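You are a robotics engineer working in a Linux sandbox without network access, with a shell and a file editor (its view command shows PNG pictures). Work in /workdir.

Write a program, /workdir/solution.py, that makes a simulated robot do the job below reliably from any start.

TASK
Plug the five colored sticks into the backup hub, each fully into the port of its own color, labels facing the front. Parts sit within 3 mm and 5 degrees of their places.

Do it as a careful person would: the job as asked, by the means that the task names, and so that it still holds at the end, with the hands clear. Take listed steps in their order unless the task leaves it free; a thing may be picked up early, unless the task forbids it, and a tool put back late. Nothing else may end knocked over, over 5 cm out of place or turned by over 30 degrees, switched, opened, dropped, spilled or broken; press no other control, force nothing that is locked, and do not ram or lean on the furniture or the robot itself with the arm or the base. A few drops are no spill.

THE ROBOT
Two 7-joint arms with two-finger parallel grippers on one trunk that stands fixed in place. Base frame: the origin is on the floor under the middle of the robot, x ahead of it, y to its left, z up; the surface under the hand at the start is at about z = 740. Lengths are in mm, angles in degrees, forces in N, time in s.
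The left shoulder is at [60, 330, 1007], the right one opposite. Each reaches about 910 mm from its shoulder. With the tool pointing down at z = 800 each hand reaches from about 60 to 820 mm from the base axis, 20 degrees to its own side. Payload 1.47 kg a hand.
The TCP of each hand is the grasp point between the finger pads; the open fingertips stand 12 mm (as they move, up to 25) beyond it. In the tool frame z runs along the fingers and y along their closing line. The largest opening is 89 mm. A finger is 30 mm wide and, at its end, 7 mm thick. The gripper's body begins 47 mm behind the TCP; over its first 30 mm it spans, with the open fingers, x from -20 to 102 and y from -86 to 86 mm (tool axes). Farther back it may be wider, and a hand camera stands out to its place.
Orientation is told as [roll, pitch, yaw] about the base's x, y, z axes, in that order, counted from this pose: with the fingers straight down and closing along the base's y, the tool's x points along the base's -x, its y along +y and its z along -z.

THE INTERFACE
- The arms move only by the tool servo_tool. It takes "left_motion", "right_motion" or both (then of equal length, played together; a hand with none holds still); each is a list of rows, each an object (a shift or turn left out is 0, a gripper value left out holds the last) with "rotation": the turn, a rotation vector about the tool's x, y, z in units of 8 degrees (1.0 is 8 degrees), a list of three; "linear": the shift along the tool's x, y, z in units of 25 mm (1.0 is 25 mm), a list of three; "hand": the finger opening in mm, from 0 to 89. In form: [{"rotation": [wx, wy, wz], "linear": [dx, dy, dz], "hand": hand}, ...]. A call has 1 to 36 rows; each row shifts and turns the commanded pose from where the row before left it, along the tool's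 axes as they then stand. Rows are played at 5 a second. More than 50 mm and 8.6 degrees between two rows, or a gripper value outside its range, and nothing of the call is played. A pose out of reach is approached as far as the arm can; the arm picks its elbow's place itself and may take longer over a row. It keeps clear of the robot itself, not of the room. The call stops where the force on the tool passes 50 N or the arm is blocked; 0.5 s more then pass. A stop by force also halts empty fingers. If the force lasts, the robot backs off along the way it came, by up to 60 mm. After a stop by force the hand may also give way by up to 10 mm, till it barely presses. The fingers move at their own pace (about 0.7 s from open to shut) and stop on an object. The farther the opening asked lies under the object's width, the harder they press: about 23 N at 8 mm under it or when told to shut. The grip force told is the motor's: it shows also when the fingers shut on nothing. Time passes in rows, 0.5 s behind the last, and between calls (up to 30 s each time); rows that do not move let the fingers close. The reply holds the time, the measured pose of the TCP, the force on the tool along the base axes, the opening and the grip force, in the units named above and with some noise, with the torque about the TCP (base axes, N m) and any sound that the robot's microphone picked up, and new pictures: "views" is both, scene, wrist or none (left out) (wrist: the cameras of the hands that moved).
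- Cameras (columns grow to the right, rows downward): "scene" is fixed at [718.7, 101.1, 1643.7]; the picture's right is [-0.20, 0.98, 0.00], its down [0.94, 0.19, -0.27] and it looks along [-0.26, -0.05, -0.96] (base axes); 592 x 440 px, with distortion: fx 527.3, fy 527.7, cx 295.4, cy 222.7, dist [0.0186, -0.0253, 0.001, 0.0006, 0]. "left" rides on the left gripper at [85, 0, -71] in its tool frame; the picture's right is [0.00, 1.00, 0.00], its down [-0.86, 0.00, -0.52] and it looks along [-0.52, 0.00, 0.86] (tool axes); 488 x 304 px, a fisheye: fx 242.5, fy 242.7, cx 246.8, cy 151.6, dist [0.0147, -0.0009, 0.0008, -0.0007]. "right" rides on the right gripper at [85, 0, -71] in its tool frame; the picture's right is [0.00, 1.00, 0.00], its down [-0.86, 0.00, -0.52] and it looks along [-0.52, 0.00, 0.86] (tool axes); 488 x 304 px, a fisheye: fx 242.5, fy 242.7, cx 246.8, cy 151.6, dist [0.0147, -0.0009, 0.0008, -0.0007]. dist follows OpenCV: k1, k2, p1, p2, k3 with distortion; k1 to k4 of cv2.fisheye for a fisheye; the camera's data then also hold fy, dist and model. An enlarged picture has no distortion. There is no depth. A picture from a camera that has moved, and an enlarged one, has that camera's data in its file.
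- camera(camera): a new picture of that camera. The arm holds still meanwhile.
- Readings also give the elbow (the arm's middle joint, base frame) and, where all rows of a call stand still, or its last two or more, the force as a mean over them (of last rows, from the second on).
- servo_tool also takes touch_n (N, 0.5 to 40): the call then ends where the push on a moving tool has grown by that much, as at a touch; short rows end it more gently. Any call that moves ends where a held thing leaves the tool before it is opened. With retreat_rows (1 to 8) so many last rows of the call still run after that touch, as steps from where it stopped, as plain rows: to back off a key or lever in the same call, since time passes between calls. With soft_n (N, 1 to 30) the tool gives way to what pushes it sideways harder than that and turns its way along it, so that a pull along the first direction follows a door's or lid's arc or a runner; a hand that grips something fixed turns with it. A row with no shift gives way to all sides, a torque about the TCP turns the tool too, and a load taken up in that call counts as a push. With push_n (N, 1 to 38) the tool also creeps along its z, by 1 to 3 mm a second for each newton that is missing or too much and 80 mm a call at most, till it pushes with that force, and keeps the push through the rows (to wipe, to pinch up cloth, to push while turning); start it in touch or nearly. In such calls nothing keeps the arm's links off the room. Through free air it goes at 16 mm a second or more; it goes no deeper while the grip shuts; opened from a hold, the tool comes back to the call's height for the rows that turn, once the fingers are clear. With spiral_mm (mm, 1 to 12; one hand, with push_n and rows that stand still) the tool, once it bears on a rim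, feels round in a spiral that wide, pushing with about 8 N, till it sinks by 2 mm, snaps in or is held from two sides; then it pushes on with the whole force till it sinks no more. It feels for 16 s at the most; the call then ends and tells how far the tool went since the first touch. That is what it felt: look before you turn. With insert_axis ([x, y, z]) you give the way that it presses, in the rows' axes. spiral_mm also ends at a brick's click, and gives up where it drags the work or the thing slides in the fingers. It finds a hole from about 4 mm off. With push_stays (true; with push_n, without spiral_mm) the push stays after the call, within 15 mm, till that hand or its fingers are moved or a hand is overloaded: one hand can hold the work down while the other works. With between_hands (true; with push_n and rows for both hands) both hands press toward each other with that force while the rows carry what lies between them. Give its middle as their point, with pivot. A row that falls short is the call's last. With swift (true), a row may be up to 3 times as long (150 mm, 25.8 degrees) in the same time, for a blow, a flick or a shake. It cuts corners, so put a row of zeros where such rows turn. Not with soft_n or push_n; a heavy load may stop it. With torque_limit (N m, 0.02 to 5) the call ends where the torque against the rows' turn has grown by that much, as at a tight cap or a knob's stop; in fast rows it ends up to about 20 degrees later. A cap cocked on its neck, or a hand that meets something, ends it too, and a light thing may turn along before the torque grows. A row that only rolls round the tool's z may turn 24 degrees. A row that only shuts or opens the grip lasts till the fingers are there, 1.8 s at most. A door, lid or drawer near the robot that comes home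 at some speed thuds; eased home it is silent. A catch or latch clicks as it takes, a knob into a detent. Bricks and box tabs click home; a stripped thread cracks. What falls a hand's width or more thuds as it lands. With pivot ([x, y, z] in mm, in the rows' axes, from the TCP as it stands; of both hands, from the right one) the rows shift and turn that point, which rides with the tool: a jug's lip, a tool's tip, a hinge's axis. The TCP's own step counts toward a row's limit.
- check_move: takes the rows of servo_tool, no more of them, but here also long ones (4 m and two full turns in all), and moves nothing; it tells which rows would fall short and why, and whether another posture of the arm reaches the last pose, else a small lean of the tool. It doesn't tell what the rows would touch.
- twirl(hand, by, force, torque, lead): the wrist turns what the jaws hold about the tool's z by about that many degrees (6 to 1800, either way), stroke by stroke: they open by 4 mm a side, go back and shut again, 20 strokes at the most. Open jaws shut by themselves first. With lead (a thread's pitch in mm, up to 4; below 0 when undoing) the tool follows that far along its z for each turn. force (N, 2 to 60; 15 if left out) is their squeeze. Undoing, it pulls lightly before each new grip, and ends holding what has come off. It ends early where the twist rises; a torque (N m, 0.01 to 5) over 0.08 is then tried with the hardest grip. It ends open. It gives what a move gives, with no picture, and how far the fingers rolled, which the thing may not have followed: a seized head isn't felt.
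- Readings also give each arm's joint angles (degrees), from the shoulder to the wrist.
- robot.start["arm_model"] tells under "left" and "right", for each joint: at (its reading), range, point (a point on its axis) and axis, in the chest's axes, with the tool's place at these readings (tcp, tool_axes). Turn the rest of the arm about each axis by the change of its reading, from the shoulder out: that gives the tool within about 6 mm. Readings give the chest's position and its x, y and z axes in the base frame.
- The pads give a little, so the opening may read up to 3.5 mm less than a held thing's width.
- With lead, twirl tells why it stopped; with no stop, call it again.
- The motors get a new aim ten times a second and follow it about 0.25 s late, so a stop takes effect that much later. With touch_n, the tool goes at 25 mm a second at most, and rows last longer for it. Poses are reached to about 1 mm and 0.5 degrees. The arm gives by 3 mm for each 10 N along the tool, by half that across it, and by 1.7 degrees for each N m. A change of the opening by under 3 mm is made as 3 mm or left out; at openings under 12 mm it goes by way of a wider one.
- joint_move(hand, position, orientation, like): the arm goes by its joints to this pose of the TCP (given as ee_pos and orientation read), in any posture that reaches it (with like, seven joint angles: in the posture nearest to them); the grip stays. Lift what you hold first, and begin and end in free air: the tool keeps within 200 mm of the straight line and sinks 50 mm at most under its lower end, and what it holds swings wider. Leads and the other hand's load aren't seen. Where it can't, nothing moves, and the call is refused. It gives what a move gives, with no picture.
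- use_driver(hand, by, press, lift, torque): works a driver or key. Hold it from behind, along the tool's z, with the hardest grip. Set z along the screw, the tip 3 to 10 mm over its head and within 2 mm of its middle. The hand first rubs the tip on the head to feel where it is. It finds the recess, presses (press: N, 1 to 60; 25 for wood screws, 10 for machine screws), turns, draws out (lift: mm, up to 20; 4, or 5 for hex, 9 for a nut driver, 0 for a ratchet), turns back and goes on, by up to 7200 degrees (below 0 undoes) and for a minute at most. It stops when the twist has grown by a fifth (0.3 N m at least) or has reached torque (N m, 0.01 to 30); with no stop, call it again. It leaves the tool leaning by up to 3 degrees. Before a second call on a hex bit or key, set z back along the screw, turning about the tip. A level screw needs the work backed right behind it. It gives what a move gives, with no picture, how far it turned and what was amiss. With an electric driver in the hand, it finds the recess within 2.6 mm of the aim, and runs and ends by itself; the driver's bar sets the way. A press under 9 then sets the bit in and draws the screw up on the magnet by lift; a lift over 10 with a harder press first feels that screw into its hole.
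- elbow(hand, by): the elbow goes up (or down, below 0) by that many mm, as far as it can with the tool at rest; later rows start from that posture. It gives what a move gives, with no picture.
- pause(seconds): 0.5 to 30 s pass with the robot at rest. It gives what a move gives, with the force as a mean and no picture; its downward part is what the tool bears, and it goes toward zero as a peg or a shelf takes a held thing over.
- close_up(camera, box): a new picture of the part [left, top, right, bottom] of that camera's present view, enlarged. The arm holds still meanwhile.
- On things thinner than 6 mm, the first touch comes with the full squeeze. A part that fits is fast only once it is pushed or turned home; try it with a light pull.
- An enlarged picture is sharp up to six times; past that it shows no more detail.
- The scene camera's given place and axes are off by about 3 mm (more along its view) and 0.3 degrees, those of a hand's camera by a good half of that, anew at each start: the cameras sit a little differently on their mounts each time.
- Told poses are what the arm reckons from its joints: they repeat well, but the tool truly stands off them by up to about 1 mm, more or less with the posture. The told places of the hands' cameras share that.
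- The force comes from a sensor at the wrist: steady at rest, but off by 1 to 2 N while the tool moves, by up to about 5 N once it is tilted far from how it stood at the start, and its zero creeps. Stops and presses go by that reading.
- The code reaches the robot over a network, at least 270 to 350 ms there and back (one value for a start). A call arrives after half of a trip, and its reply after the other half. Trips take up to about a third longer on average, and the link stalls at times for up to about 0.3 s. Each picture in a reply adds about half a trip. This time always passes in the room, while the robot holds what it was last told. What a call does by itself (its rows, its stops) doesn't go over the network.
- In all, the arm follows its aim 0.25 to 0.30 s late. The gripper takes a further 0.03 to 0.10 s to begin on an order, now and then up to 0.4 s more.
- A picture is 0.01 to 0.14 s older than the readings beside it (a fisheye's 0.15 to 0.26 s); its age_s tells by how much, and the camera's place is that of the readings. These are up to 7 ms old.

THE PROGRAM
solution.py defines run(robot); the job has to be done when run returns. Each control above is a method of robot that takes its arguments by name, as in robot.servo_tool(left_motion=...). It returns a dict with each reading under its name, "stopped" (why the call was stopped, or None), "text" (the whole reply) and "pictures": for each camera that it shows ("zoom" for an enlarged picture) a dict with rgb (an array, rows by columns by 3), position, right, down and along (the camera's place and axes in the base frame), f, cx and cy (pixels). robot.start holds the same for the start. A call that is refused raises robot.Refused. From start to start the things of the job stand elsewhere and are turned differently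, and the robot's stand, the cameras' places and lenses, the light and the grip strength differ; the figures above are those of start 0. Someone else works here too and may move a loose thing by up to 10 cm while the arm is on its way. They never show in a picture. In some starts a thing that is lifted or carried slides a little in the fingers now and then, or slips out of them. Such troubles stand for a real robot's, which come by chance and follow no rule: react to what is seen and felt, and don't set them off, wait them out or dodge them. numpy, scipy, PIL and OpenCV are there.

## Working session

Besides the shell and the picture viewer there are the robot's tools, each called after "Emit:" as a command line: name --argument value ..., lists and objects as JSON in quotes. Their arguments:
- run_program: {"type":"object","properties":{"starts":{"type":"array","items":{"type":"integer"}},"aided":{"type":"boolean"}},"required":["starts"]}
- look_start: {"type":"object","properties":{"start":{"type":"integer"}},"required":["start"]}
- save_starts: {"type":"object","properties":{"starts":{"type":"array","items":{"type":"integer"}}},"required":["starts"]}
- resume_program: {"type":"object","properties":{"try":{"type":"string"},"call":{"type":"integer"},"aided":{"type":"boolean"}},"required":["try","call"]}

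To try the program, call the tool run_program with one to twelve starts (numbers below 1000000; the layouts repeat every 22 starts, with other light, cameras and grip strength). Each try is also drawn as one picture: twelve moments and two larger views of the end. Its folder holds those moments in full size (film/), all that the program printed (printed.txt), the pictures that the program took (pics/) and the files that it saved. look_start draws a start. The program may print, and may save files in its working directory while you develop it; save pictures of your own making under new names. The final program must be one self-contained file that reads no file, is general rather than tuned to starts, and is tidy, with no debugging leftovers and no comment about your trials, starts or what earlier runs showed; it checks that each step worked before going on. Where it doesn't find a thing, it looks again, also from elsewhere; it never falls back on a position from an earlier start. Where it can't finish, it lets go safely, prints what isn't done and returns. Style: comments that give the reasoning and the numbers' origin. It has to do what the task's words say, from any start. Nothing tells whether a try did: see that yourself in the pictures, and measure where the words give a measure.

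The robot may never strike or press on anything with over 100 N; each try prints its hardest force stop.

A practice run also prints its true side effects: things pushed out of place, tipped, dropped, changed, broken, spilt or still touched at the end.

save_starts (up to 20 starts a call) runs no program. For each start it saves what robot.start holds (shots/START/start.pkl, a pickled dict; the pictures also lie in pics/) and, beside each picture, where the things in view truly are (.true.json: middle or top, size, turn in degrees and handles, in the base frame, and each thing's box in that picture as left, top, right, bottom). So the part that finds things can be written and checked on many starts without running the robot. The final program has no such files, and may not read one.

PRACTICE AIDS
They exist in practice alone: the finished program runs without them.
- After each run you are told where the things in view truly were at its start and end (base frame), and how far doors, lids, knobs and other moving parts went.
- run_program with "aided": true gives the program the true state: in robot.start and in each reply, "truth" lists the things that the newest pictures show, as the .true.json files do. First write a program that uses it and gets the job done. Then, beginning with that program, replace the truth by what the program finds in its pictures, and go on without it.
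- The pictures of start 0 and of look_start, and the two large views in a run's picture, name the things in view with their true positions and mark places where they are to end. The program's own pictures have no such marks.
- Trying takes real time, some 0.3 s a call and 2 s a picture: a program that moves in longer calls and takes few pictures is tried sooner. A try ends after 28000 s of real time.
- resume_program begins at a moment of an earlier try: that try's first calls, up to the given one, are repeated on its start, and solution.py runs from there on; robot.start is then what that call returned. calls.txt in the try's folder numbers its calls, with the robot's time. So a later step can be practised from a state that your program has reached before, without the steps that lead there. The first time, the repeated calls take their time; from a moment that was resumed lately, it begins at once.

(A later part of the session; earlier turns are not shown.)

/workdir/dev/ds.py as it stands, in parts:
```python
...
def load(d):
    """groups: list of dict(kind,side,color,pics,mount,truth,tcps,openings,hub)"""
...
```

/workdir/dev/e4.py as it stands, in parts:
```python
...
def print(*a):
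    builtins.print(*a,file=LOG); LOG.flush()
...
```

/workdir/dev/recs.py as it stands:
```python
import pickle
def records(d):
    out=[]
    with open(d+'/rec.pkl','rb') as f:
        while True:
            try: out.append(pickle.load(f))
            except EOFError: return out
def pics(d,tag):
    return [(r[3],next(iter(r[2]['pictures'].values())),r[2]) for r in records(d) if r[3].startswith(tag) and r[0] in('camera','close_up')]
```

```bash
cd /workdir/dev; sed -n '421,$p' p5_job.py; cat drop.py wrap.py rec.py ed.py
```

```text
                 for back, front, up in ((0, 0, 0), (10, 0, 0), (25, 36, 0), (45, 36, 0),
                                         (65, 36, 0), (25, 0, 30), (50, 0, 30), (0, 0, 30))]
        poses = [tcp for tcp in poses
                 if arm.reaches(tcp) and clearance(arm.boxes(tcp), obstacles) > 7.0]
        arm.travel(max(poses, key=marks_seen, default=hover), obstacles)
        view = arm.close_up(table.hub.at((port + tag) / 2), 45.0)
        blockers += stick_boxes(arm.tcp * arm.held)
        marks = (hub_marks(view, table.hub, 4.0, blockers) or hub_marks(
            view, find_print(view, HUB_PRINT, table.hub, (12, 12), 2.5)[0], 3.0, blockers))
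        if not marks:
            return False
        hub = fit_hub(view, table.hub, marks)
        error = np.abs(mark_errors(view.pose, hub, marks)).max()
        # The next port looks just the same: the tag's color tells them apart.
        tints = tints_seen([view], color, tag_points(hub, tag), blockers)
        dbg('  port', color, 'marks', len(marks), 'd', hub.at(port) - table.hub.at(port), 'err %.2f' % error, 'tint %.2f' % (tints.mean() if len(tints) else -1), 'from', arm.tcp.p - hover.p)  #D
        if error > 1.2 or (len(tints) > 30 and tints.mean() < 0.08):
            return False
        table.set_top("hub", hub)
        return True

    def depth(self, arm):
        return HUB_Z - (arm.tcp * arm.held).at(TIP)[2]

    def enter_port(self, arm, color, spiral):
        """Lower the plug into the port's mouth, feeling for it if need be; True if it is in."""
        if not self.sight_port(arm, color):
            self.locate_blocks(color)
            require(self.sight_port(arm, color), "its port can't be made out")
        self.check_fingers(arm, color)
        start = self.over_port(arm, color, 5.0)
        arm.travel(self.over_port(arm, color, CARRY), self.around(arm, color))
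        e = None  #D
        if arm.move(start, step=5.0, touch_n=TOUCH_N):
            arm.home_in(start)
            e = arm.tcp.p - start.p  #D
            arm.move(arm.aim.shifted(-Z * 12.0), step=1.5, touch_n=TOUCH_N)
        arm.check_load()
        dbg('  touch', 'err', e, (arm.tcp.p - start.p)[:2], 'depth %.1f' % self.depth(arm))  #D
        if self.depth(arm) < IN_MOUTH + 1.0:
            arm.press(FEEL_N)
            dbg('  feel depth %.1f' % self.depth(arm), arm.force)  #D
        if self.depth(arm) < IN_MOUTH:
            # A stick that slid on the way down stops the hand just as early as a miss does.
            self.check_fingers(arm, color)
        if self.depth(arm) < IN_MOUTH:
            arm.press(PUSHES_N[0], spiral_mm=spiral)
            dbg('  SPIRAL depth %.1f' % self.depth(arm), (arm.tcp.p - start.p)[:2], arm.force, arm.snapped)  #D
        arm.check_load()
        self.dbg_start = start  #D
        return arm.snapped or self.depth(arm) >= IN_MOUTH

    def insert(self, arm, color):
        for spiral in (4.0, 6.0, 8.0):
            if self.enter_port(arm, color, spiral):
                return
            arm.move(arm.aim.shifted(Z * 18.0), step=6.0)
        raise Mishap("its plug did not find the port")

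    def push_home(self, arm, color):
        """Push the stick home, let go, and see how it stands."""
        for force in PUSHES_N:
            if not arm.snapped:
                arm.press(force)
        dbg('  SEAT', arm.side, color, 'depth %.1f' % self.depth(arm), 'lateral (tool)', ((arm.tcp.p - self.dbg_start.p) * [1, 1, 0] @ arm.tcp.R)[:2], arm.force, arm.snapped)  #D
        self.table.set_stick(color, self.table.home(color))
        tcp = arm.tcp
        self.release(arm)
        self.inspect(arm, color, tcp)

    def advance(self, color):
        """Take the stick one step on from however it is now.

        One that stands is plugged in by the hand that takes it. One that lies is passed to the
        other hand first. One that lies out of the way of both is put down on the bare table.
        """
        table = self.table
        stick, home, obstacles = table.sticks[color], table.home(color), table.obstacles(color)
        direct = plan_direct(self.arms, stick, home, obstacles)
        passing = not direct and plan_passing(self.arms, stick, home, table.meeting_place(), obstacles)
        plan = direct or passing or plan_lifting(self.arms, stick, obstacles)
        require(plan is not None, "no grip gets at it")
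        arm, grip = plan
        dbg('plan', color, 'direct' if direct else 'pass' if passing else 'lift', arm.side, 'w %.0f/%.0f' % (grip.width, grip.opening), 'tcp', grip.tcp.p, 'z', grip.tcp.R[:, 2], 'span %.0f' % arm.span(stick * grip.tcp), 't', self.robot.t)  #D
        self.use(arm).set_opening(grip.opening)
        self.inspect(arm, color, stick * grip.tcp)
        seen = table.sticks[color]
        if apart(seen, stick)[1] > 15.0 or not can_take(arm, seen, grip, obstacles, MARGIN / 4):
            dbg('  REPLAN')  #D
            return      # it lies otherwise than it seemed: the next step plans anew
        self.grip(arm, color, grip)
        if direct and table.stands_out(color) is not None:
            self.push_home(arm, color)
            return
        self.lift(arm)
        if passing:
            arm = self.pass_on(arm, color, grip)
        if direct or passing:
            self.insert(arm, color)
            self.push_home(arm, color)
        else:
            self.lay_down(arm, color)

    def recover(self, color):
        """After a mishap: get empty hands into free air, and lay down what is still held."""
        self.table.lost.add(color)
        for arm in self.arms:
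            if arm.held is not None:
                self.table.sticks[color] = arm.tcp * arm.held
            if not arm.holds() and not arm.parked():
                self.release(arm)
        for arm in filter(Arm.holds, self.arms):
            self.use(arm).move(arm.aim.shifted(Z * 25.0), step=8.0)
            self.lay_down(arm, color)

    def attempt(self, what, step, *arguments):
        """Run a step; True if it passed all its checks."""
        try:
            step(*arguments)
            return True
        except (Mishap, self.robot.Refused) as trouble:
            print(f"{what}: {trouble}")
            dbg('MISHAP', what, trouble, 't', self.robot.t)  #D
            return False

    def plug(self, color):
        what = f"The {color} stick"
        for _ in range(STEPS_PER_ROUND):
            if color in self.table.lost and not self.attempt(what, self.search, color):
                return
            if self.table.seated(color):
                return
            if not self.attempt(what, self.advance, color):
                # The stick may slip out once more while it is laid down.
                if not self.attempt(what, self.recover, color):
                    self.attempt(what, self.recover, color)

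    def undone(self):
        return [color for color in COLORS if not (self.table.ports and self.table.seated(color))]

    def do(self):
        for _ in range(ROUNDS):
            if self.table.ports or self.attempt("Looking at the table", self.survey):
                for color in sorted(self.undone(), key=self.table.ports.get):
                    self.plug(color)
                self.attempt("The last look", self.look_over)
            if not self.undone():
                break
        for arm in self.arms:
            if arm.held is not None:
                self.attempt("Letting go", self.release, arm)
            self.attempt("Drawing back", self.park, arm)


def run(robot):
    robot = Rec(robot)  #D
    job = Job(robot)
    job.do()
    dbg('END', job.undone(), robot.t)  #D
    if job.undone():
        print("Not done: these sticks were not seen home in their ports:", ", ".join(job.undone()))
    else:
        print("All five sticks sit home in their ports, with their labels to the front.")

# development only: opens the fingers at random during carries, to exercise the recovery
class Dropper:
    def __init__(s, r):
        s._r = r; s.start = r.start; s.Refused = r.Refused; s.last = r.start; s.left = 3
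        s.rng = np.random.default_rng(int(abs(r.start['left_ee_pos'][0] * 10 + r.start['pictures']['scene']['position'][0] * 100)) + SALT)
    def __getattr__(s, name): return getattr(s._r, name)
    def servo_tool(s, **k):
        sd = 'left' if 'left_motion' in k else 'right'; rows = k[sd + '_motion']; op = s.last[sd + '_opening']
        if len(k) == 1 and len(rows) > 6 and op > 8 and s.last[sd + '_finger_force'] > 10 and s.left and s.rng.random() < (0.6 if op < 13 else 0.25):
            s.left -= 1; i = int(s.rng.integers(0, len(rows) - 2))
            rows = [dict(r) for r in rows[:i + 3]]; rows[i]['hand'] = op + 8
            s._r.servo_tool(**{sd + '_motion': rows}); rep = dict(s._r.servo_tool(**{sd + '_motion': [dict(STILL, hand=0.)]}))
            rep['stopped'] = 'forced drop'; dbg('FORCED', i, len(k[sd + '_motion']), rep[sd + '_ee_pos'])
        else: rep = s._r.servo_tool(**k)
        s.last = rep
        return rep
SALT = 0
_run2 = run
def run(robot): _run2(Dropper(robot))
_run = run
def run(robot):
    try: _run(robot)
    except Exception:
        import traceback; dbg(traceback.format_exc()); print('EXC')


import pickle as _pk, builtins as _bi
_LOG = open('log.txt', 'w')
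def dbg(*a):
    _bi.print(*a, file=_LOG); _LOG.flush()
np.set_printoptions(precision=2, suppress=True, linewidth=200)
class Rec:
    def __init__(s, r):
        s._r = r; s.start = r.start; s.Refused = r.Refused; s.f = open('rec.pkl', 'wb'); s.n = 0
        s.truth = {t['name']: t for t in r.start.get('truth', [])}; s.tag = ''; s.t = 0
        _pk.dump(('start', {}, r.start, ''), s.f)
    def true(s, c):
        t = s.truth.get(dict(red='first quarter stick',yellow='second quarter stick',green='third quarter stick',blue='fourth quarter stick',purple='tax key stick')[c])
        return t and (t['centre'], t['yaw'], t['tilt'])
    def __getattr__(s, name):
        fn = getattr(s._r, name)
        def call(**k):
            try: rep = fn(**k)
            except s._r.Refused as e:
                _pk.dump((name, k, 'REFUSED ' + str(e), s.tag), s.f); dbg('REFUSED', name, str(e)[:200]); raise
            s.n += 1; s.t = rep.get('t', s.t)
            s.truth.update({t['name']: t for t in rep.get('truth', [])})
            _pk.dump((name, k, rep, s.tag), s.f); s.f.flush()
            return rep
        return call
class F:
    def __init__(s,n): s.n='/workdir/dev/'+n; s.s=open(s.n).read()
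    def sub(s,a,b):
        assert s.s.count(a)==1,(s.s.count(a),a); s.s=s.s.replace(a,b); return s
    def cut(s,a,b,new):
        i=s.s.index(a); j=s.s.index(b,i); s.s=s.s[:i]+new+s.s[j:]; return s
    def save(s): open(s.n,'w').write(s.s)
```

```bash
cd /workdir; ls runs | tail -30; cat runs/016_start3/log.txt | grep -v certain | cut -c1-220 | tail -90; cat dev/joints.py dev/calls.py
```

```text
011_start0
011_start2
011_start29
011_start3
011_start4
011_start5
011_start7
011_start9
012_start0
013_start0
014_start0
014_start1
014_start12
014_start8
015_start15
015_start16
015_start17
015_start18
015_start19
015_start20
015_start21
015_start8
016_start10
016_start2
016_start3
016_start4
016_start5
016_start6
016_start7
016_start9
  identify green [728. 149. 799.] 4 [728.49 151.06 791.18] [ 0.01 -0.38  0.93] truth ([729.0, 152.0, 791.0], -173.0, 22)
plan green lift left w 20/30 tcp [  0.   -19.47   5.72] z [ 0.    0.5  -0.87] span 605 t 415.5
  inspect left green [728.16 150.2  789.76] d [-0.37 -0.47 -1.27] [ 3.99 -0.13  1.49] truth ([729.0, 152.0, 791.0], -173.0, 22)
  grip left err [-0.43  0.67 -0.22] trim [-0.04  0.48  0.22] opening 20.1 20.0 [ 0.2 -0.3 -0.2]
    short left (np.float64(3.028200785945342), np.float64(0.4120562305121264))
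  block hub [592.67  52.83 776.  ] 0.1 0.65
   located hub 0.3 0.7
  block rack [737.93  56.19 764.  ] -3.3 0.93
   located rack 0.1 0.0
  search green [404.71  -0.5  764.  ] 4 [array([410.,  26., 755.]), array([412.,  21., 768.]), array([446.,  19., 819.])]
  identify green [410.  26. 755.] 4 [403.99  23.21 745.94] [-0.01 -1.    0.  ] truth ([405.0, 24.0, 746.0], -63.0, 90)
plan green pass left w 20/30 tcp [  0.   -21.69 -14.  ] z [ 0.  1. -0.] span 382 t 497.6
  inspect left green [404.19  23.06 745.64] d [ 0.2  -0.16 -0.26] [ 0.49 -0.02  0.02] truth ([405.0, 24.0, 746.0], -63.0, 90)
  grip left err [-0.11 -0.15  0.08] trim [ 1.46  0.51 -1.32] opening 20.1 20.0 [ 0.3 -0.2 -0.3]
  inspect right green [388.44 -86.92 822.17] d [-0.21 -0.26  0.26] [ 0.15 -0.03 -0.44] truth ([389.0, -87.0, 823.0], 180.0, 45)
  taking [ 0.  0. 30.] [-0.1   0.   -0.99]
  grip right err [ 0.01 -0.23 -0.64] trim [-0.11 -0.64  0.67] opening 11.9 12.0 [-0.5  1.5  1.5]
  port green marks 2 d [ 0.49 -0.77  0.  ] err 0.07 tint 0.80 from [ 0.33 -9.94 -0.34]
    fingers green slid -0.1 n 15 mean 0.67
  touch err [-0.37 -0.57  0.56] [-0.17  0.13] depth 3.3
    pressed 10.0 [584.5  49.7 835.5] [-2.8 -2.3  9.4] False
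  feel depth 5.6 [-0.6  0.   2.7]
    pressed 20.0 [584.4  50.  829.9] [-4.9 -4.6 15. ] True
  SEAT right green depth 11.2 lateral (tool) [ 0.53 -0.07] [-1.  -0.4  2.9] True
    STOP right [626.1  42.3 889.2] 22.1 ['right hand out of reach, approached as far as the arm can: row 2 (row 2: joint 1 at its end (1 is at the shoulder); short by 26.0 mm and 0.0 degrees)']
MISHAP The green stick the right hand did not get to its place t 588.3
    STOP right [626.1  39.6 904. ] 32.0 ['right hand out of reach, approached as far as the arm can: row 2 (row 2: joint 1 at its end (1 is at the shoulder); short by 15.0 mm and 0.0 degrees)']
  block hub [592.99  52.73 776.  ] -0.3 0.64
   located hub 0.4 0.1
  block rack [737.93  56.19 764.  ] -3.3 0.93
   located rack 0.1 0.0
  search green [584.37  49.42 764.  ] 4 [array([586.,  49., 800.]), array([595.,  49., 788.]), array([631.,  49., 818.])]
  identify green [586.  49. 800.] 4 [584.03  49.66 793.5 ] [0. 0. 1.] truth ([584.0, 50.0, 794.0], -90.0, 0)
plan blue direct left w 12/22 tcp [ 0.  0. 16.] z [ 0.31 -0.   -0.95] span 601 t 626.4
  inspect left blue [731.8   11.32 780.88] d [-0.32 -0.71 -0.3 ] [-0.17 -0.16  0.31] truth ([732.0, 12.0, 781.0], -3.0, 0)
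  grip left err [ 0.52 -0.08 -0.27] trim [1.2  0.56 0.98] opening 11.9 12.0 [ 0.6 -0.3  0.4]
  port blue marks 2 d [-0.56  0.76  0.  ] err 0.01 tint 0.80 from [-0.73  9.68 -0.42]
    fingers blue slid -0.1 n 15 mean 0.83
  touch err [ 0.03  0.13 -0.32] [ 0.53 -0.67] depth 3.6
    pressed 10.0 [584.1  93.1 820.5] [-3.3  2.1 10.7] False
  feel depth 6.4 [ 0.2 -0.4  0.4]
    pressed 20.0 [584.1  93.4 815.4] [-5.9  4.7 16.3] True
  SEAT left blue depth 11.5 lateral (tool) [ 0.26 -0.44] [ 0.  -0.4  0.4] True
  inspect left blue [583.37  93.8  793.31] d [-0.14 -0.42  0.31] [-0.61  0.34 -0.59] truth ([584.0, 94.0, 794.0], -91.0, 0)
plan purple direct left w 12/22 tcp [ 0.  0. 16.] z [-0.21  0.   -0.98] span 606 t 684.0
  inspect left purple [733.99  52.72 780.99] d [-0.26 -0.97  0.03] [ 0.69  0.12 -0.62] truth ([734.0, 54.0, 781.0], 177.0, 0)
  grip left err [-0.08 -0.31  0.38] trim [-1.05 -0.53 -1.9 ] opening 11.9 12.0 [ 0.4 -0.6  0.4]
  port purple marks 2 d [ 0.91 -0.93  0.  ] err 0.01 tint 0.77 from [ 1.26 -9.68  1.09]
    fingers purple slid 1.4 n 15 mean 0.71
  touch err [0.35 0.95 0.89] [-0.65  0.25] depth 2.8
    pressed 10.0 [584.2 137.6 821.2] [-4.8  1.3 10.2] False
  feel depth 4.9 [-0.4 -0.3  0.5]
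    pressed 20.0 [584.3 137.3 815.9] [-8.2  2.7 18.1] True
  SEAT left purple depth 10.2 lateral (tool) [ 0.15 -0.45] [-0.6 -0.1  0.7] True
  inspect left purple [584.71 137.43 792.84] d [ 0.17  0.15 -0.16] [-0.11  0.26  0.01] truth ([584.0, 138.0, 793.0], -90.0, 0)
  block hub [593.22  52.58 776.  ] -0.3 0.64
   located hub 0.6 0.1
  block rack [737.94  56.15 764.  ] -3.3 0.93
   located rack 0.2 0.0
  over red [-0.26 -1.61  0.23]
  over green [-0.47 -1.28  0.5 ]
  over blue [-0.04 -0.76  0.37]
  over purple [ 0.02 -0.5   0.35]
  block hub [593.2   52.59 776.  ] -0.3 0.64
   located hub 0.6 0.1
  block rack [737.94  56.16 764.  ] -3.3 0.93
   located rack 0.2 0.0
  search yellow [395.43  -1.01 764.  ] 4 [array([ 266., -160.,  760.]), array([263.,  56., 759.]), array([270., 178., 761.])]
    STOP right [ 158.9 -218.   874.9] 32.0 ['right hand out of reach, approached as far as the arm can: row 2 (row 2: joint 2, 4 at its end (1 is at the shoulder); short by 5.0 mm and 1.0 degrees']
MISHAP The yellow stick the right hand did not get to its place t 810.3
  block hub [593.23  52.6  776.  ] -0.3 0.64
   located hub 0.6 0.1
  block rack [737.93  56.16 764.  ] -3.3 0.93
   located rack 0.2 0.0
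    STOP right [575.2 -10.3 929.5] 32.0 ['right hand out of reach, approached as far as the arm can: row 4 (row 4: joint 1 at its end (1 is at the shoulder); short by 5.0 mm and 1.0 degrees)']
MISHAP The last look the right hand did not get to its place t 826.8
  block hub [593.2   52.61 776.  ] -0.3 0.64
   located hub 0.6 0.1
  block rack [737.94  56.16 764.  ] -3.3 0.93
   located rack 0.2 0.0
  search yellow [395.43  -1.01 764.  ] 4 [array([ 267., -160.,  760.]), array([268., 176., 760.]), array([263.,  56., 759.])]
    STOP right [ 159.1 -216.4  874. ] 32.0 ['right hand out of reach, approached as far as the arm can: row 2 (row 2: joint 2, 4 at its end (1 is at the shoulder); short by 7.0 mm and 1.0 degrees']
MISHAP The yellow stick the right hand did not get to its place t 858.8
  block hub [593.23  52.59 776.  ] -0.3 0.63
   located hub 0.6 0.1
  block rack [737.94  56.15 764.  ] -3.3 0.93
   located rack 0.2 0.0
    STOP right [577.1 -12.4 928.2] 32.0 ['right hand out of reach, approached as far as the arm can: row 4 (row 4: joint 1 at its end (1 is at the shoulder); short by 5.0 mm and 1.0 degrees)']
MISHAP The last look the right hand did not get to its place t 875.4
END ['yellow'] 878.8
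import sys,numpy as np
from recs import records
np.set_printoptions(precision=0,suppress=True,linewidth=220)
R=records('../runs/'+sys.argv[1]); a,b=float(sys.argv[2]),float(sys.argv[3]); sd=sys.argv[4]; last=None
for i,(n,k,r,tag) in enumerate(R):
    if isinstance(r,dict) and sd+'_joint angles' in r and a<=r['t']<=b:
        j=np.array(r[sd+'_joint angles'])
        if last is None or np.abs(j-last).max()>12: print(i,r['t'],n[:5],np.array(r[sd+'_ee_pos']),np.array(r[sd+'_orientation']),j,'elbow',np.array(r[sd+'_elbow'])); last=j
print([j['range'] for j in R[0][2]['arm_model'][sd]['joints']] if 'joints' in R[0][2]['arm_model'][sd] else R[0][2]['arm_model'][sd].keys())
import sys,numpy as np
from recs import records
np.set_printoptions(precision=1,suppress=True,linewidth=220)
R=records('../runs/'+sys.argv[1]); a,b=float(sys.argv[2]),float(sys.argv[3]); t=0
for i,(n,k,r,tag) in enumerate(R):
    if not isinstance(r,dict): print(i,n,r); continue
    t=r.get('t',t)
    if not a<=t<=b: continue
    if n=='servo_tool':
        sd='left' if 'left_motion' in k else 'right'; rows=k[sd+'_motion']
        print(i,t,sd[0],len(rows),'sum',np.sum([x['linear'] for x in rows],0)*25,{q:v for q,v in k.items() if 'motion' not in q and q!='insert_axis'},rows[0].get('hand',''),'->',np.array(r[sd+'_ee_pos']),np.array(r[sd+'_orientation']),'F',np.array(r[sd+'_ft_force']),r[sd+'_opening'],'snap' if 'snap' in r['text'] else '',(r['stopped'] or '')[:50])
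    else: print(i,t,n,k if n!='close_up' else '')
```

```bash
cd /workdir; python3 -c "
import pickle,numpy as np
np.set_printoptions(precision=2,suppress=True,linewidth=200)
s=pickle.load(open('shots/0/start.pkl','rb'))
m=s['arm_model']
print(m.keys())
for side in ('left','right'):
    print(side, m[side].keys() if hasattr(m[side],'keys') else type(m[side]))
    print(m[side])
"
```

```text
dict_keys(['left', 'right'])
left dict_keys(['at', 'range', 'point', 'axis', 'slides', 'tcp', 'tool_axes'])
{'at': [60.57, -28.83, -32.66, 117.09, -15.1, 87.88, -148.16], 'range': [[-175.0, 175.0], [-116.0, 118.0], [-175.0, 175.0], [-3.0, 181.0], [-175.0, 175.0], [-95.0, 178.0], [-175.0, 175.0]], 'point': [[60.0, 330.0, 0.0], [60.0, 330.0, 0.0], [-9.4, 453.1, 256.7], [34.3, 433.3, 278.0], [338.1, 268.4, 339.9], [338.1, 268.4, 339.9], [402.6, 228.4, 242.9]], 'axis': [[0.0, 0.0, -1.0], [0.871, 0.4913, 0.0], [0.237, -0.42, -0.876], [0.5009, 0.8254, -0.2603], [-0.849, 0.5271, 0.0375], [0.5274, 0.8496, 0.0], [0.0005, -0.0003, 1.0]], 'slides': [False, False, False, False, False, False, False], 'tcp': [402.5, 228.4, 93.1], 'tool_axes': [[-1.0, -0.0001, 0.0005], [-0.0001, 1.0, 0.0003], [-0.0005, 0.0003, -1.0]]}
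right dict_keys(['at', 'range', 'point', 'axis', 'slides', 'tcp', 'tool_axes'])
{'at': [30.35, -5.39, -0.58, 114.92, -0.07, 70.49, -150.19], 'range': [[-175.0, 175.0], [-116.0, 118.0], [-175.0, 175.0], [-3.0, 181.0], [-175.0, 175.0], [-95.0, 178.0], [-175.0, 175.0]], 'point': [[60.0, -330.0, 0.0], [60.0, -330.0, 0.0], [36.3, -343.9, 291.7], [81.6, -317.9, 296.6], [384.3, -144.8, 255.2], [384.3, -144.8, 255.2], [450.2, -107.0, 158.1]], 'axis': [[0.0, 0.0, 1.0], [-0.5053, 0.8629, 0.0], [-0.081, -0.0474, 0.9956], [-0.4966, 0.868, 0.001], [0.8179, 0.4683, -0.3343], [-0.4969, 0.8678, -0.0002], [-0.0003, -0.0004, -1.0]], 'slides': [False, False, False, False, False, False, False], 'tcp': [450.2, -107.1, 8.4], 'tool_axes': [[-1.0, 0.0002, 0.0003], [0.0002, 1.0, -0.0004], [-0.0003, -0.0004, -1.0]]}
```

```bash
cd /workdir/dev; sed -i '$d' joints.py; python3 joints.py 016_start3 0 900 right | cut -c1-170; grep -n "STOP\|MISHAP\|FORCED" ../runs/016_start3/log.txt | cut -c1-200
```

```text
0 0.0 start [ 448. -116. 1054.] [0. 0. 0.] [  37.   -7.   -8.  110.   -1.   77. -150.] elbow [  76. -326. 1304.]
3 9.7 joint [ 399. -330. 1000.] [   0.   -0. -180.] [ -0. -26.   0. 137.   0.  70.  -0.] elbow [ -24. -330. 1293.]
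21 46.7 servo [600.  49. 851.] [-0. -0. 90.] [ 27.  45.  13.  72. -10.  64. 131.] elbow [ 272. -210. 1178.]
23 51.2 servo [600.  49. 851.] [ -0.   0. 180.] [ 17.  48.  29.  71. -23.  66.  47.] elbow [ 290. -235. 1170.]
25 55.7 servo [600.  49. 851.] [  0.   0. -90.] [  9.  53.  43.  70. -36.  70. -37.] elbow [ 307. -256. 1155.]
27 60.6 servo [681.  97. 878.] [  0.  20. 180.] [ 28.  55.  19.  57. -33.  58.  52.] elbow [ 289. -191. 1136.]
29 63.4 servo [614. -10. 864.] [ -0.  42. 180.] [ 30.  26.   2. 111. -75.  22.  98.] elbow [ 209. -241. 1249.]
31 66.2 servo [ 667. -117.  888.] [ -0.  12. 180.] [  2.  32.  22.  93. -21.  48.  34.] elbow [ 254. -302. 1231.]
33 68.6 servo [700. -10. 891.] [ -0.   9. 180.] [ 17.  51.  20.  58. -22.  66.  37.] elbow [ 302. -238. 1154.]
35 75.1 servo [ 400. -329.  999.] [ -0.   0. 180.] [-15. -27.  12. 137.   6.  70.  -5.] elbow [ -23. -296. 1291.]
64 130.1 servo [ 712. -138.  873.] [ -0.  12. 177.] [  4.  39.  18.  82. -21.  50.  32.] elbow [ 282. -298. 1202.]
66 132.8 servo [719.  -7. 873.] [ -0.  12. 177.] [ 19.  54.  16.  56. -22.  62.  40.] elbow [ 307. -227. 1138.]
69 137.3 servo [718. -72. 847.] [  0.  12. 177.] [ 11.  48.  18.  71. -24.  53.  38.] elbow [ 304. -267. 1166.]
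78 157.1 servo [ 399. -329. 1001.] [ -0.  -0. 180.] [-15. -27.  12. 137.   6.  70.  -6.] elbow [ -23. -296. 1291.]
80 162.3 servo [647.  55. 886.] [  0.  12. 180.] [ 20.  47.  24.  68. -28.  61.  49.] elbow [ 283. -225. 1174.]
82 165.1 servo [578. -68. 864.] [   0.   42. -180.] [ 23.  17.   4. 123. -86.  19. 106.] elbow [ 181. -273. 1273.]
84 167.8 servo [ 647. -190.  887.] [  0.  12. 180.] [ -5.  24.  21. 104. -17.  43.  26.] elbow [ 224. -325. 1255.]
86 170.6 servo [716. -68. 893.] [ -0.   7. 180.] [ 12.  50.  20.  60. -19.  66.  31.] elbow [ 306. -261. 1160.]
88 174.3 servo [658.  38. 886.] [  0.  12. 180.] [ 21.  46.  21.  69. -25.  59.  46.] elbow [ 282. -227. 1177.]
90 177.0 servo [602. -69. 864.] [  0.  42. 180.] [ 32.  20.  -6. 119. -81.  16. 102.] elbow [ 189. -257. 1265.]
92 179.7 servo [ 657. -177.  887.] [  0.  12. 180.] [  1.  26.  17. 101. -15.  44.  25.] elbow [ 232. -313. 1249.]
94 182.3 servo [717. -69. 892.] [ -0.   7. 180.] [ 14.  49.  16.  60. -16.  66.  30.] elbow [ 304. -256. 1161.]
98 196.2 servo [ 707. -137.  872.] [  0.  12. 176.] [  6.  39.  15.  83. -19.  50.  33.] elbow [ 279. -292. 1204.]
102 204.3 servo [727. -72. 802.] [  0.  12. 177.] [ 14.  53.  13.  69. -21.  49.  37.] elbow [ 314. -254. 1143.]
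106 214.1 servo [608. -15. 876.] [   0.   12. -106.] [ -4.  37.  40.  93. -19.  50. -35.] elbow [ 271. -313. 1216.]
109 220.8 servo [ 401. -331. 1001.] [   0.    0. -180.] [-33. -30.  27. 136.  14.  72. -13.] elbow [ -17. -252. 1284.]
111 226.1 servo [539. 105. 887.] [   0.   12. -180.] [ 11.  42.  46.  86. -44.  62.  68.] elbow [ 271. -249. 1201.]
113 228.9 servo [470. -17. 864.] [   0.   42. -180.] [  4.  10.  39. 134. -85.  32. 115.] elbow [ 146. -290. 1289.]
115 231.8 servo [ 540. -139.  887.] [  -0.   12. -180.] [-17.  10.  41. 125. -18.  38.  36.] elbow [ 157. -324. 1289.]
117 234.5 servo [626. -17. 916.] [   0.   -8. -180.] [ 10.  52.  37.  54. -24.  88.  38.] elbow [ 308. -256. 1154.]
119 240.1 servo [ 401. -331. 1001.] [  -0.    0. -180.] [-31. -30.  26. 136.  13.  71. -13.] elbow [ -18. -256. 1285.]
143 297.3 servo [326. 119. 887.] [  -0.   12. -180.] [-50. -34. 106. 117.  30.  50.  41.] elbow [ -14. -162. 1241.]
145 299.9 servo [259.  -4. 865.] [   0.   42. -180.] [ -1. -56.  88. 156.  32.  27.  57.] elbow [-180. -272. 1174.]
147 302.6 servo [ 328. -126.  888.] [  -0.   12. -180.] [ -3. -36.  47. 158.  27.  42.  20.] elbow [ -81. -284. 1265.]
149 305.4 servo [406.  -3. 930.] [  -0.  -16. -180.] [-12.  22.  58. 106.  -7.  74.  48.] elbow [ 201. -315. 1269.]
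151 311.3 servo [ 401. -332. 1000.] [   0.   -0. -180.] [-33. -30.  27. 136.  14.  72. -14.] elbow [ -17. -252. 1284.]
152 313.1 joint [ 400. -330. 1000.] [  0.   0. 180.] [ -0. -26.   0. 137.   0.  70.   0.] elbow [ -24. -329. 1293.]
153 316.5 servo [196. -38. 887.] [   0.   12. -180.] [ 22. -38.  50. 156.  24.  48.  51.] elbow [-100. -352. 1257.]
155 320.6 servo [ 126. -162.  864.] [   0.   42. -180.] [114. -49.   4. 178. -35.  75. 133.] elbow [ 133. -504. 1237.]
157 323.2 servo [ 157. -215.  874.] [  -0.   29. -180.] [ 155. -116.  -37.  181.  -56.  140.  143.] elbow [ 329. -421.  917.]
161 329.9 servo [ 400. -331. 1000.] [ -0.   0. 180.] [101. -87. -50. 130. -60. 118.  60.] elbow [ 157. -608. 1054.]
163 334.6 joint [ 400. -330. 1000.] [ -0.   0. 180.] [  0. -26.  -0. 137.   0.  70.   0.] elbow [ -24. -330. 1293.]
229 474.3 servo [337. 121. 886.] [ -0.  12. 180.] [ 22.  17.  42. 116. -29.  50.  82.] elbow [ 161. -250. 1275.]
231 477.0 servo [268.  -1. 864.] [  0.  42. 180.] [ 27. -12.  46. 152. -58.  38. 121.] elbow [  19. -309. 1301.]
233 479.7 servo [ 337. -123.  886.] [ -0.  12. 180.] [ 41. -24.  -0. 157. -13.  38.  50.] elbow [   7. -377. 1296.]
235 482.5 servo [415.  -1. 929.] [  0. -16. 180.] [ 43.  14.  -5. 104.  11.  75.  34.] elbow [ 154. -249. 1278.]
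237 486.9 servo [ 399. -329. 1000.] [   0.    0. -180.] [ 26. -29. -22. 137. -11.  71.  10.] elbow [ -21. -392. 1287.]
259 542.9 servo [ 381. -207.  850.] [-45.   4. 176.] [ 63. -28. -65. 161.  40.  31. -32.] elbow [  49. -457. 1276.]
261 545.5 servo [ 382. -145.  912.] [-45.   4. 176.] [ 58. -32. -46. 160.  39.  31. -15.] elbow [  26. -456. 1275.]
266 554.9 servo [ 388. -113.  848.] [-44.   4. 176.] [ 91. -24. -70. 157.  61.  19. -36.] elbow [ 112. -430. 1283.]
271 567.8 servo [584.  40. 871.] [  0.   6. -90.] [ 175.  -51. -123.   81.  -41.   66.  -34.] elbow [ 310. -306. 1168.]
284 588.3 servo [626.  42. 889.] [  0.   6. -90.] [175. -74. -93.  63. -72.  89. -32.] elbow [ 346. -301. 1083.]
287 594.8 servo [ 400. -330. 1000.] [   0.    0. -180.] [ 85. -68. -54. 132. -50.  98.  47.] elbow [  82. -592. 1147.]
290 603.4 joint [ 400. -330. 1000.] [ -0.   0. 180.] [  0. -26.  -0. 137.   0.  70.   0.] elbow [ -24. -330. 1293.]
366 751.3 servo [516.  96. 887.] [  0.  12. 180.] [ 28.  30.  22.  94. -25.  52.  61.] elbow [ 218. -226. 1237.]
368 754.1 servo [466.  -7. 865.] [   0.   42. -180.] [ 37.   8.   7. 134. -81.  29. 114.] elbow [ 131. -269. 1290.]
370 756.8 servo [ 516. -110.  887.] [  0.  12. 180.] [ 20.   6.   7. 127. -11.  37.  35.] elbow [ 137. -295. 1293.]
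372 759.5 servo [578.  -8. 930.] [  0. -16. 180.] [23. 46. 11. 56.  1. 93. 32.] elbow [ 282. -225. 1176.]
374 763.5 servo [ 399. -330. 1000.] [   0.    0. -180.] [  4. -27.  -3. 137.  -2.  70.   1.] elbow [ -26. -338. 1292.]
385 790.3 servo [326. 120. 886.] [  0.  12. 180.] [ 25.  15.  40. 117. -28.  49.  82.] elbow [ 152. -250. 1279.]
387 793.1 servo [258.  -2. 864.] [   0.   42. -180.] [ 30. -13.  45. 153. -55.  38. 121.] elbow [  14. -313. 1301.]
389 795.9 servo [ 326. -124.  887.] [   0.   12. -180.] [ 43. -26.  -2. 159. -14.  39.  51.] elbow [   1. -386. 1293.]
391 798.7 servo [405.  -2. 929.] [   0.  -16. -180.] [ 45.  13.  -7. 106.  12.  74.  34.] elbow [ 146. -252. 1281.]
393 804.4 servo [197. -37. 886.] [   0.   12. -180.] [ 58. -26.  14. 157.  -8.  44.  76.] elbow [   6. -393. 1293.]
395 808.1 servo [ 126. -161.  864.] [ -0.  42. 180.] [116. -49.   1. 178. -37.  76. 134.] elbow [ 141. -497. 1240.]
397 810.3 servo [ 159. -218.  875.] [  0.  28. 180.] [ 150. -116.  -35.  181.  -55.  138.  139.] elbow [ 319. -444.  916.]
398 813.4 servo [ 400. -330. 1002.] [   0.    0. -180.] [103. -89. -49. 129. -61. 119.  60.] elbow [ 164. -606. 1047.]
400 818.9 servo [516.  97. 888.] [ -0.  12. 180.] [174. -75. -86.  90. -88.  92.  84.] elbow [ 347. -310. 1085.]
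402 821.7 servo [466.  -6. 866.] [ -0.  42. 180.] [ 149.  -67.  -87.  135. -112.   87.  108.] elbow [ 316. -425. 1125.]
404 824.3 servo [ 516. -109.  889.] [   0.   12. -180.] [134. -76. -79. 120. -84.  89.  76.] elbow [ 292. -497. 1090.]
406 826.8 servo [575. -10. 930.] [  -0.  -15. -180.] [175. -73. -87.  57. -64. 110.  57.] elbow [ 343. -301. 1094.]
407 830.1 servo [ 398. -329. 1001.] [  0.   0. 180.] [ 99. -84. -51. 130. -59. 115.  58.] elbow [ 147. -608. 1068.]
409 834.9 joint [ 401. -330. 1000.] [  -0.   -0. -180.] [  0. -26.  -0. 136.   0.  70.  -0.] elbow [ -23. -330. 1293.]
410 838.7 servo [328. 120. 886.] [  0.  12. 180.] [ 22.  17.  44. 117. -30.  50.  83.] elbow [ 158. -252. 1277.]
412 841.5 servo [259.  -2. 863.] [  0.  42. 180.] [ 26. -13.  49. 153. -55.  38. 121.] elbow [  12. -310. 1300.]
414 844.3 servo [ 327. -124.  886.] [   0.   12. -180.] [ 41. -26.   0. 159. -13.  39.  51.] elbow [   0. -383. 1294.]
416 847.0 servo [406.  -2. 929.] [  0. -16. 180.] [ 44.  13.  -5. 106.  11.  74.  34.] elbow [ 147. -253. 1281.]
418 852.8 servo [198. -37. 885.] [  0.  12. 180.] [ 56. -26.  15. 157.  -7.  44.  75.] elbow [   3. -390. 1293.]
420 856.4 servo [ 127. -161.  863.] [  0.  42. 180.] [115. -48.   2. 178. -37.  75. 134.] elbow [ 136. -496. 1242.]
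422 858.8 servo [ 159. -216.  874.] [   0.   28. -180.] [ 151. -116.  -36.  181.  -56.  139.  140.] elbow [ 322. -437.  915.]
423 861.8 servo [ 400. -332. 1001.] [  0.   0. 180.] [102. -88. -50. 129. -61. 119.  60.] elbow [ 162. -606. 1048.]
425 867.5 servo [518.  95. 887.] [  0.  12. 180.] [173. -75. -86.  90. -88.  92.  84.] elbow [ 347. -311. 1084.]
427 870.4 servo [468.  -8. 865.] [  0.  42. 180.] [ 148.  -67.  -87.  135. -112.   87.  108.] elbow [ 316. -426. 1125.]
429 873.0 servo [ 517. -111.  888.] [  0.  12. 180.] [134. -75. -79. 120. -84.  89.  76.] elbow [ 291. -497. 1091.]
431 875.4 servo [577. -12. 928.] [  0. -15. 180.] [176. -70. -94.  57. -59. 107.  56.] elbow [ 339. -299. 1105.]
432 878.8 servo [ 399. -330.  999.] [  0.   0. 180.] [ 94. -79. -53. 131. -56. 109.  54.] elbow [ 122. -607. 1095.]
34:FORCED 0 17 [715.7, -66.6, 876.9]
35:    STOP right [715.7 -66.6 876.9] 0.0 []
36:MISHAP The yellow stick it slipped out of the fingers t 150.2
48:FORCED 9 17 [607.9, -15.1, 876.2]
49:    STOP right [607.9 -15.1 876.2] 0.0 []
50:MISHAP The yellow stick it slipped out of the fingers t 214.1
62:FORCED 14 20 [397.8, 26.0, 832.7]
63:    STOP left [397.8  26.  832.7] 0.0 []
64:MISHAP The yellow stick it slipped out of the fingers t 284.6
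70:    STOP right [ 156.8 -215.1  873.8] 22.1 ['right hand out of reach, approached as far as the arm can: row 2 (row 2: joint 2, 4 at its end (1 is at the shoulder); short by 11.0 mm and 2.0 degree']
71:MISHAP The yellow stick the right hand did not get to its place t 323.2
73:    STOP right [ 165.5 -218.7  880.1] 22.1 ['right hand out of reach, approached as far as the arm can: row 1 (row 1: joint 2, 4 at its end (1 is at the shoulder); short by 25.0 mm and 2.0 degree']
74:MISHAP The green stick the right hand did not get to its place t 324.4
75:    STOP right [ 164.2 -218.9  884.1] 32.0 ["right hand out of reach, approached as far as the arm can: row 1 (row 1: the arm would meet the robot's body; short by 7.0 mm and 0.0 degrees)"]
87:    STOP left [697.3 143.4 876.4] 0.0 ['stopped in row 6 (left hand): the held thing left the tool; the commanded pose is now the measured one']
88:MISHAP The green stick it slipped out of the fingers t 384.4
123:    STOP right [626.1  42.3 889.2] 22.1 ['right hand out of reach, approached as far as the arm can: row 2 (row 2: joint 1 at its end (1 is at the shoulder); short by 26.0 mm and 0.0 degrees)']
124:MISHAP The green stick the right hand did not get to its place t 588.3
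125:    STOP right [626.1  39.6 904. ] 32.0 ['right hand out of reach, approached as far as the arm can: row 2 (row 2: joint 1 at its end (1 is at the shoulder); short by 15.0 mm and 0.0 degrees)']
176:    STOP right [ 158.9 -218.   874.9] 32.0 ['right hand out of reach, approached as far as the arm can: row 2 (row 2: joint 2, 4 at its end (1 is at the shoulder); short by 5.0 mm and 1.0 degrees'
177:MISHAP The yellow stick the right hand did not get to its place t 810.3
182:    STOP right [575.2 -10.3 929.5] 32.0 ['right hand out of reach, approached as far as the arm can: row 4 (row 4: joint 1 at its end (1 is at the shoulder); short by 5.0 mm and 1.0 degrees)']
183:MISHAP The last look the right hand did not get to its place t 826.8
189:    STOP right [ 159.1 -216.4  874. ] 32.0 ['right hand out of reach, approached as far as the arm can: row 2 (row 2: joint 2, 4 at its end (1 is at the shoulder); short by 7.0 mm and 1.0 degrees'
190:MISHAP The yellow stick the right hand did not get to its place t 858.8
195:    STOP right [577.1 -12.4 928.2] 32.0 ['right hand out of reach, approached as far as the arm can: row 4 (row 4: joint 1 at its end (1 is at the shoulder); short by 5.0 mm and 1.0 degrees)']
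196:MISHAP The last look the right hand did not get to its place t 875.4
```

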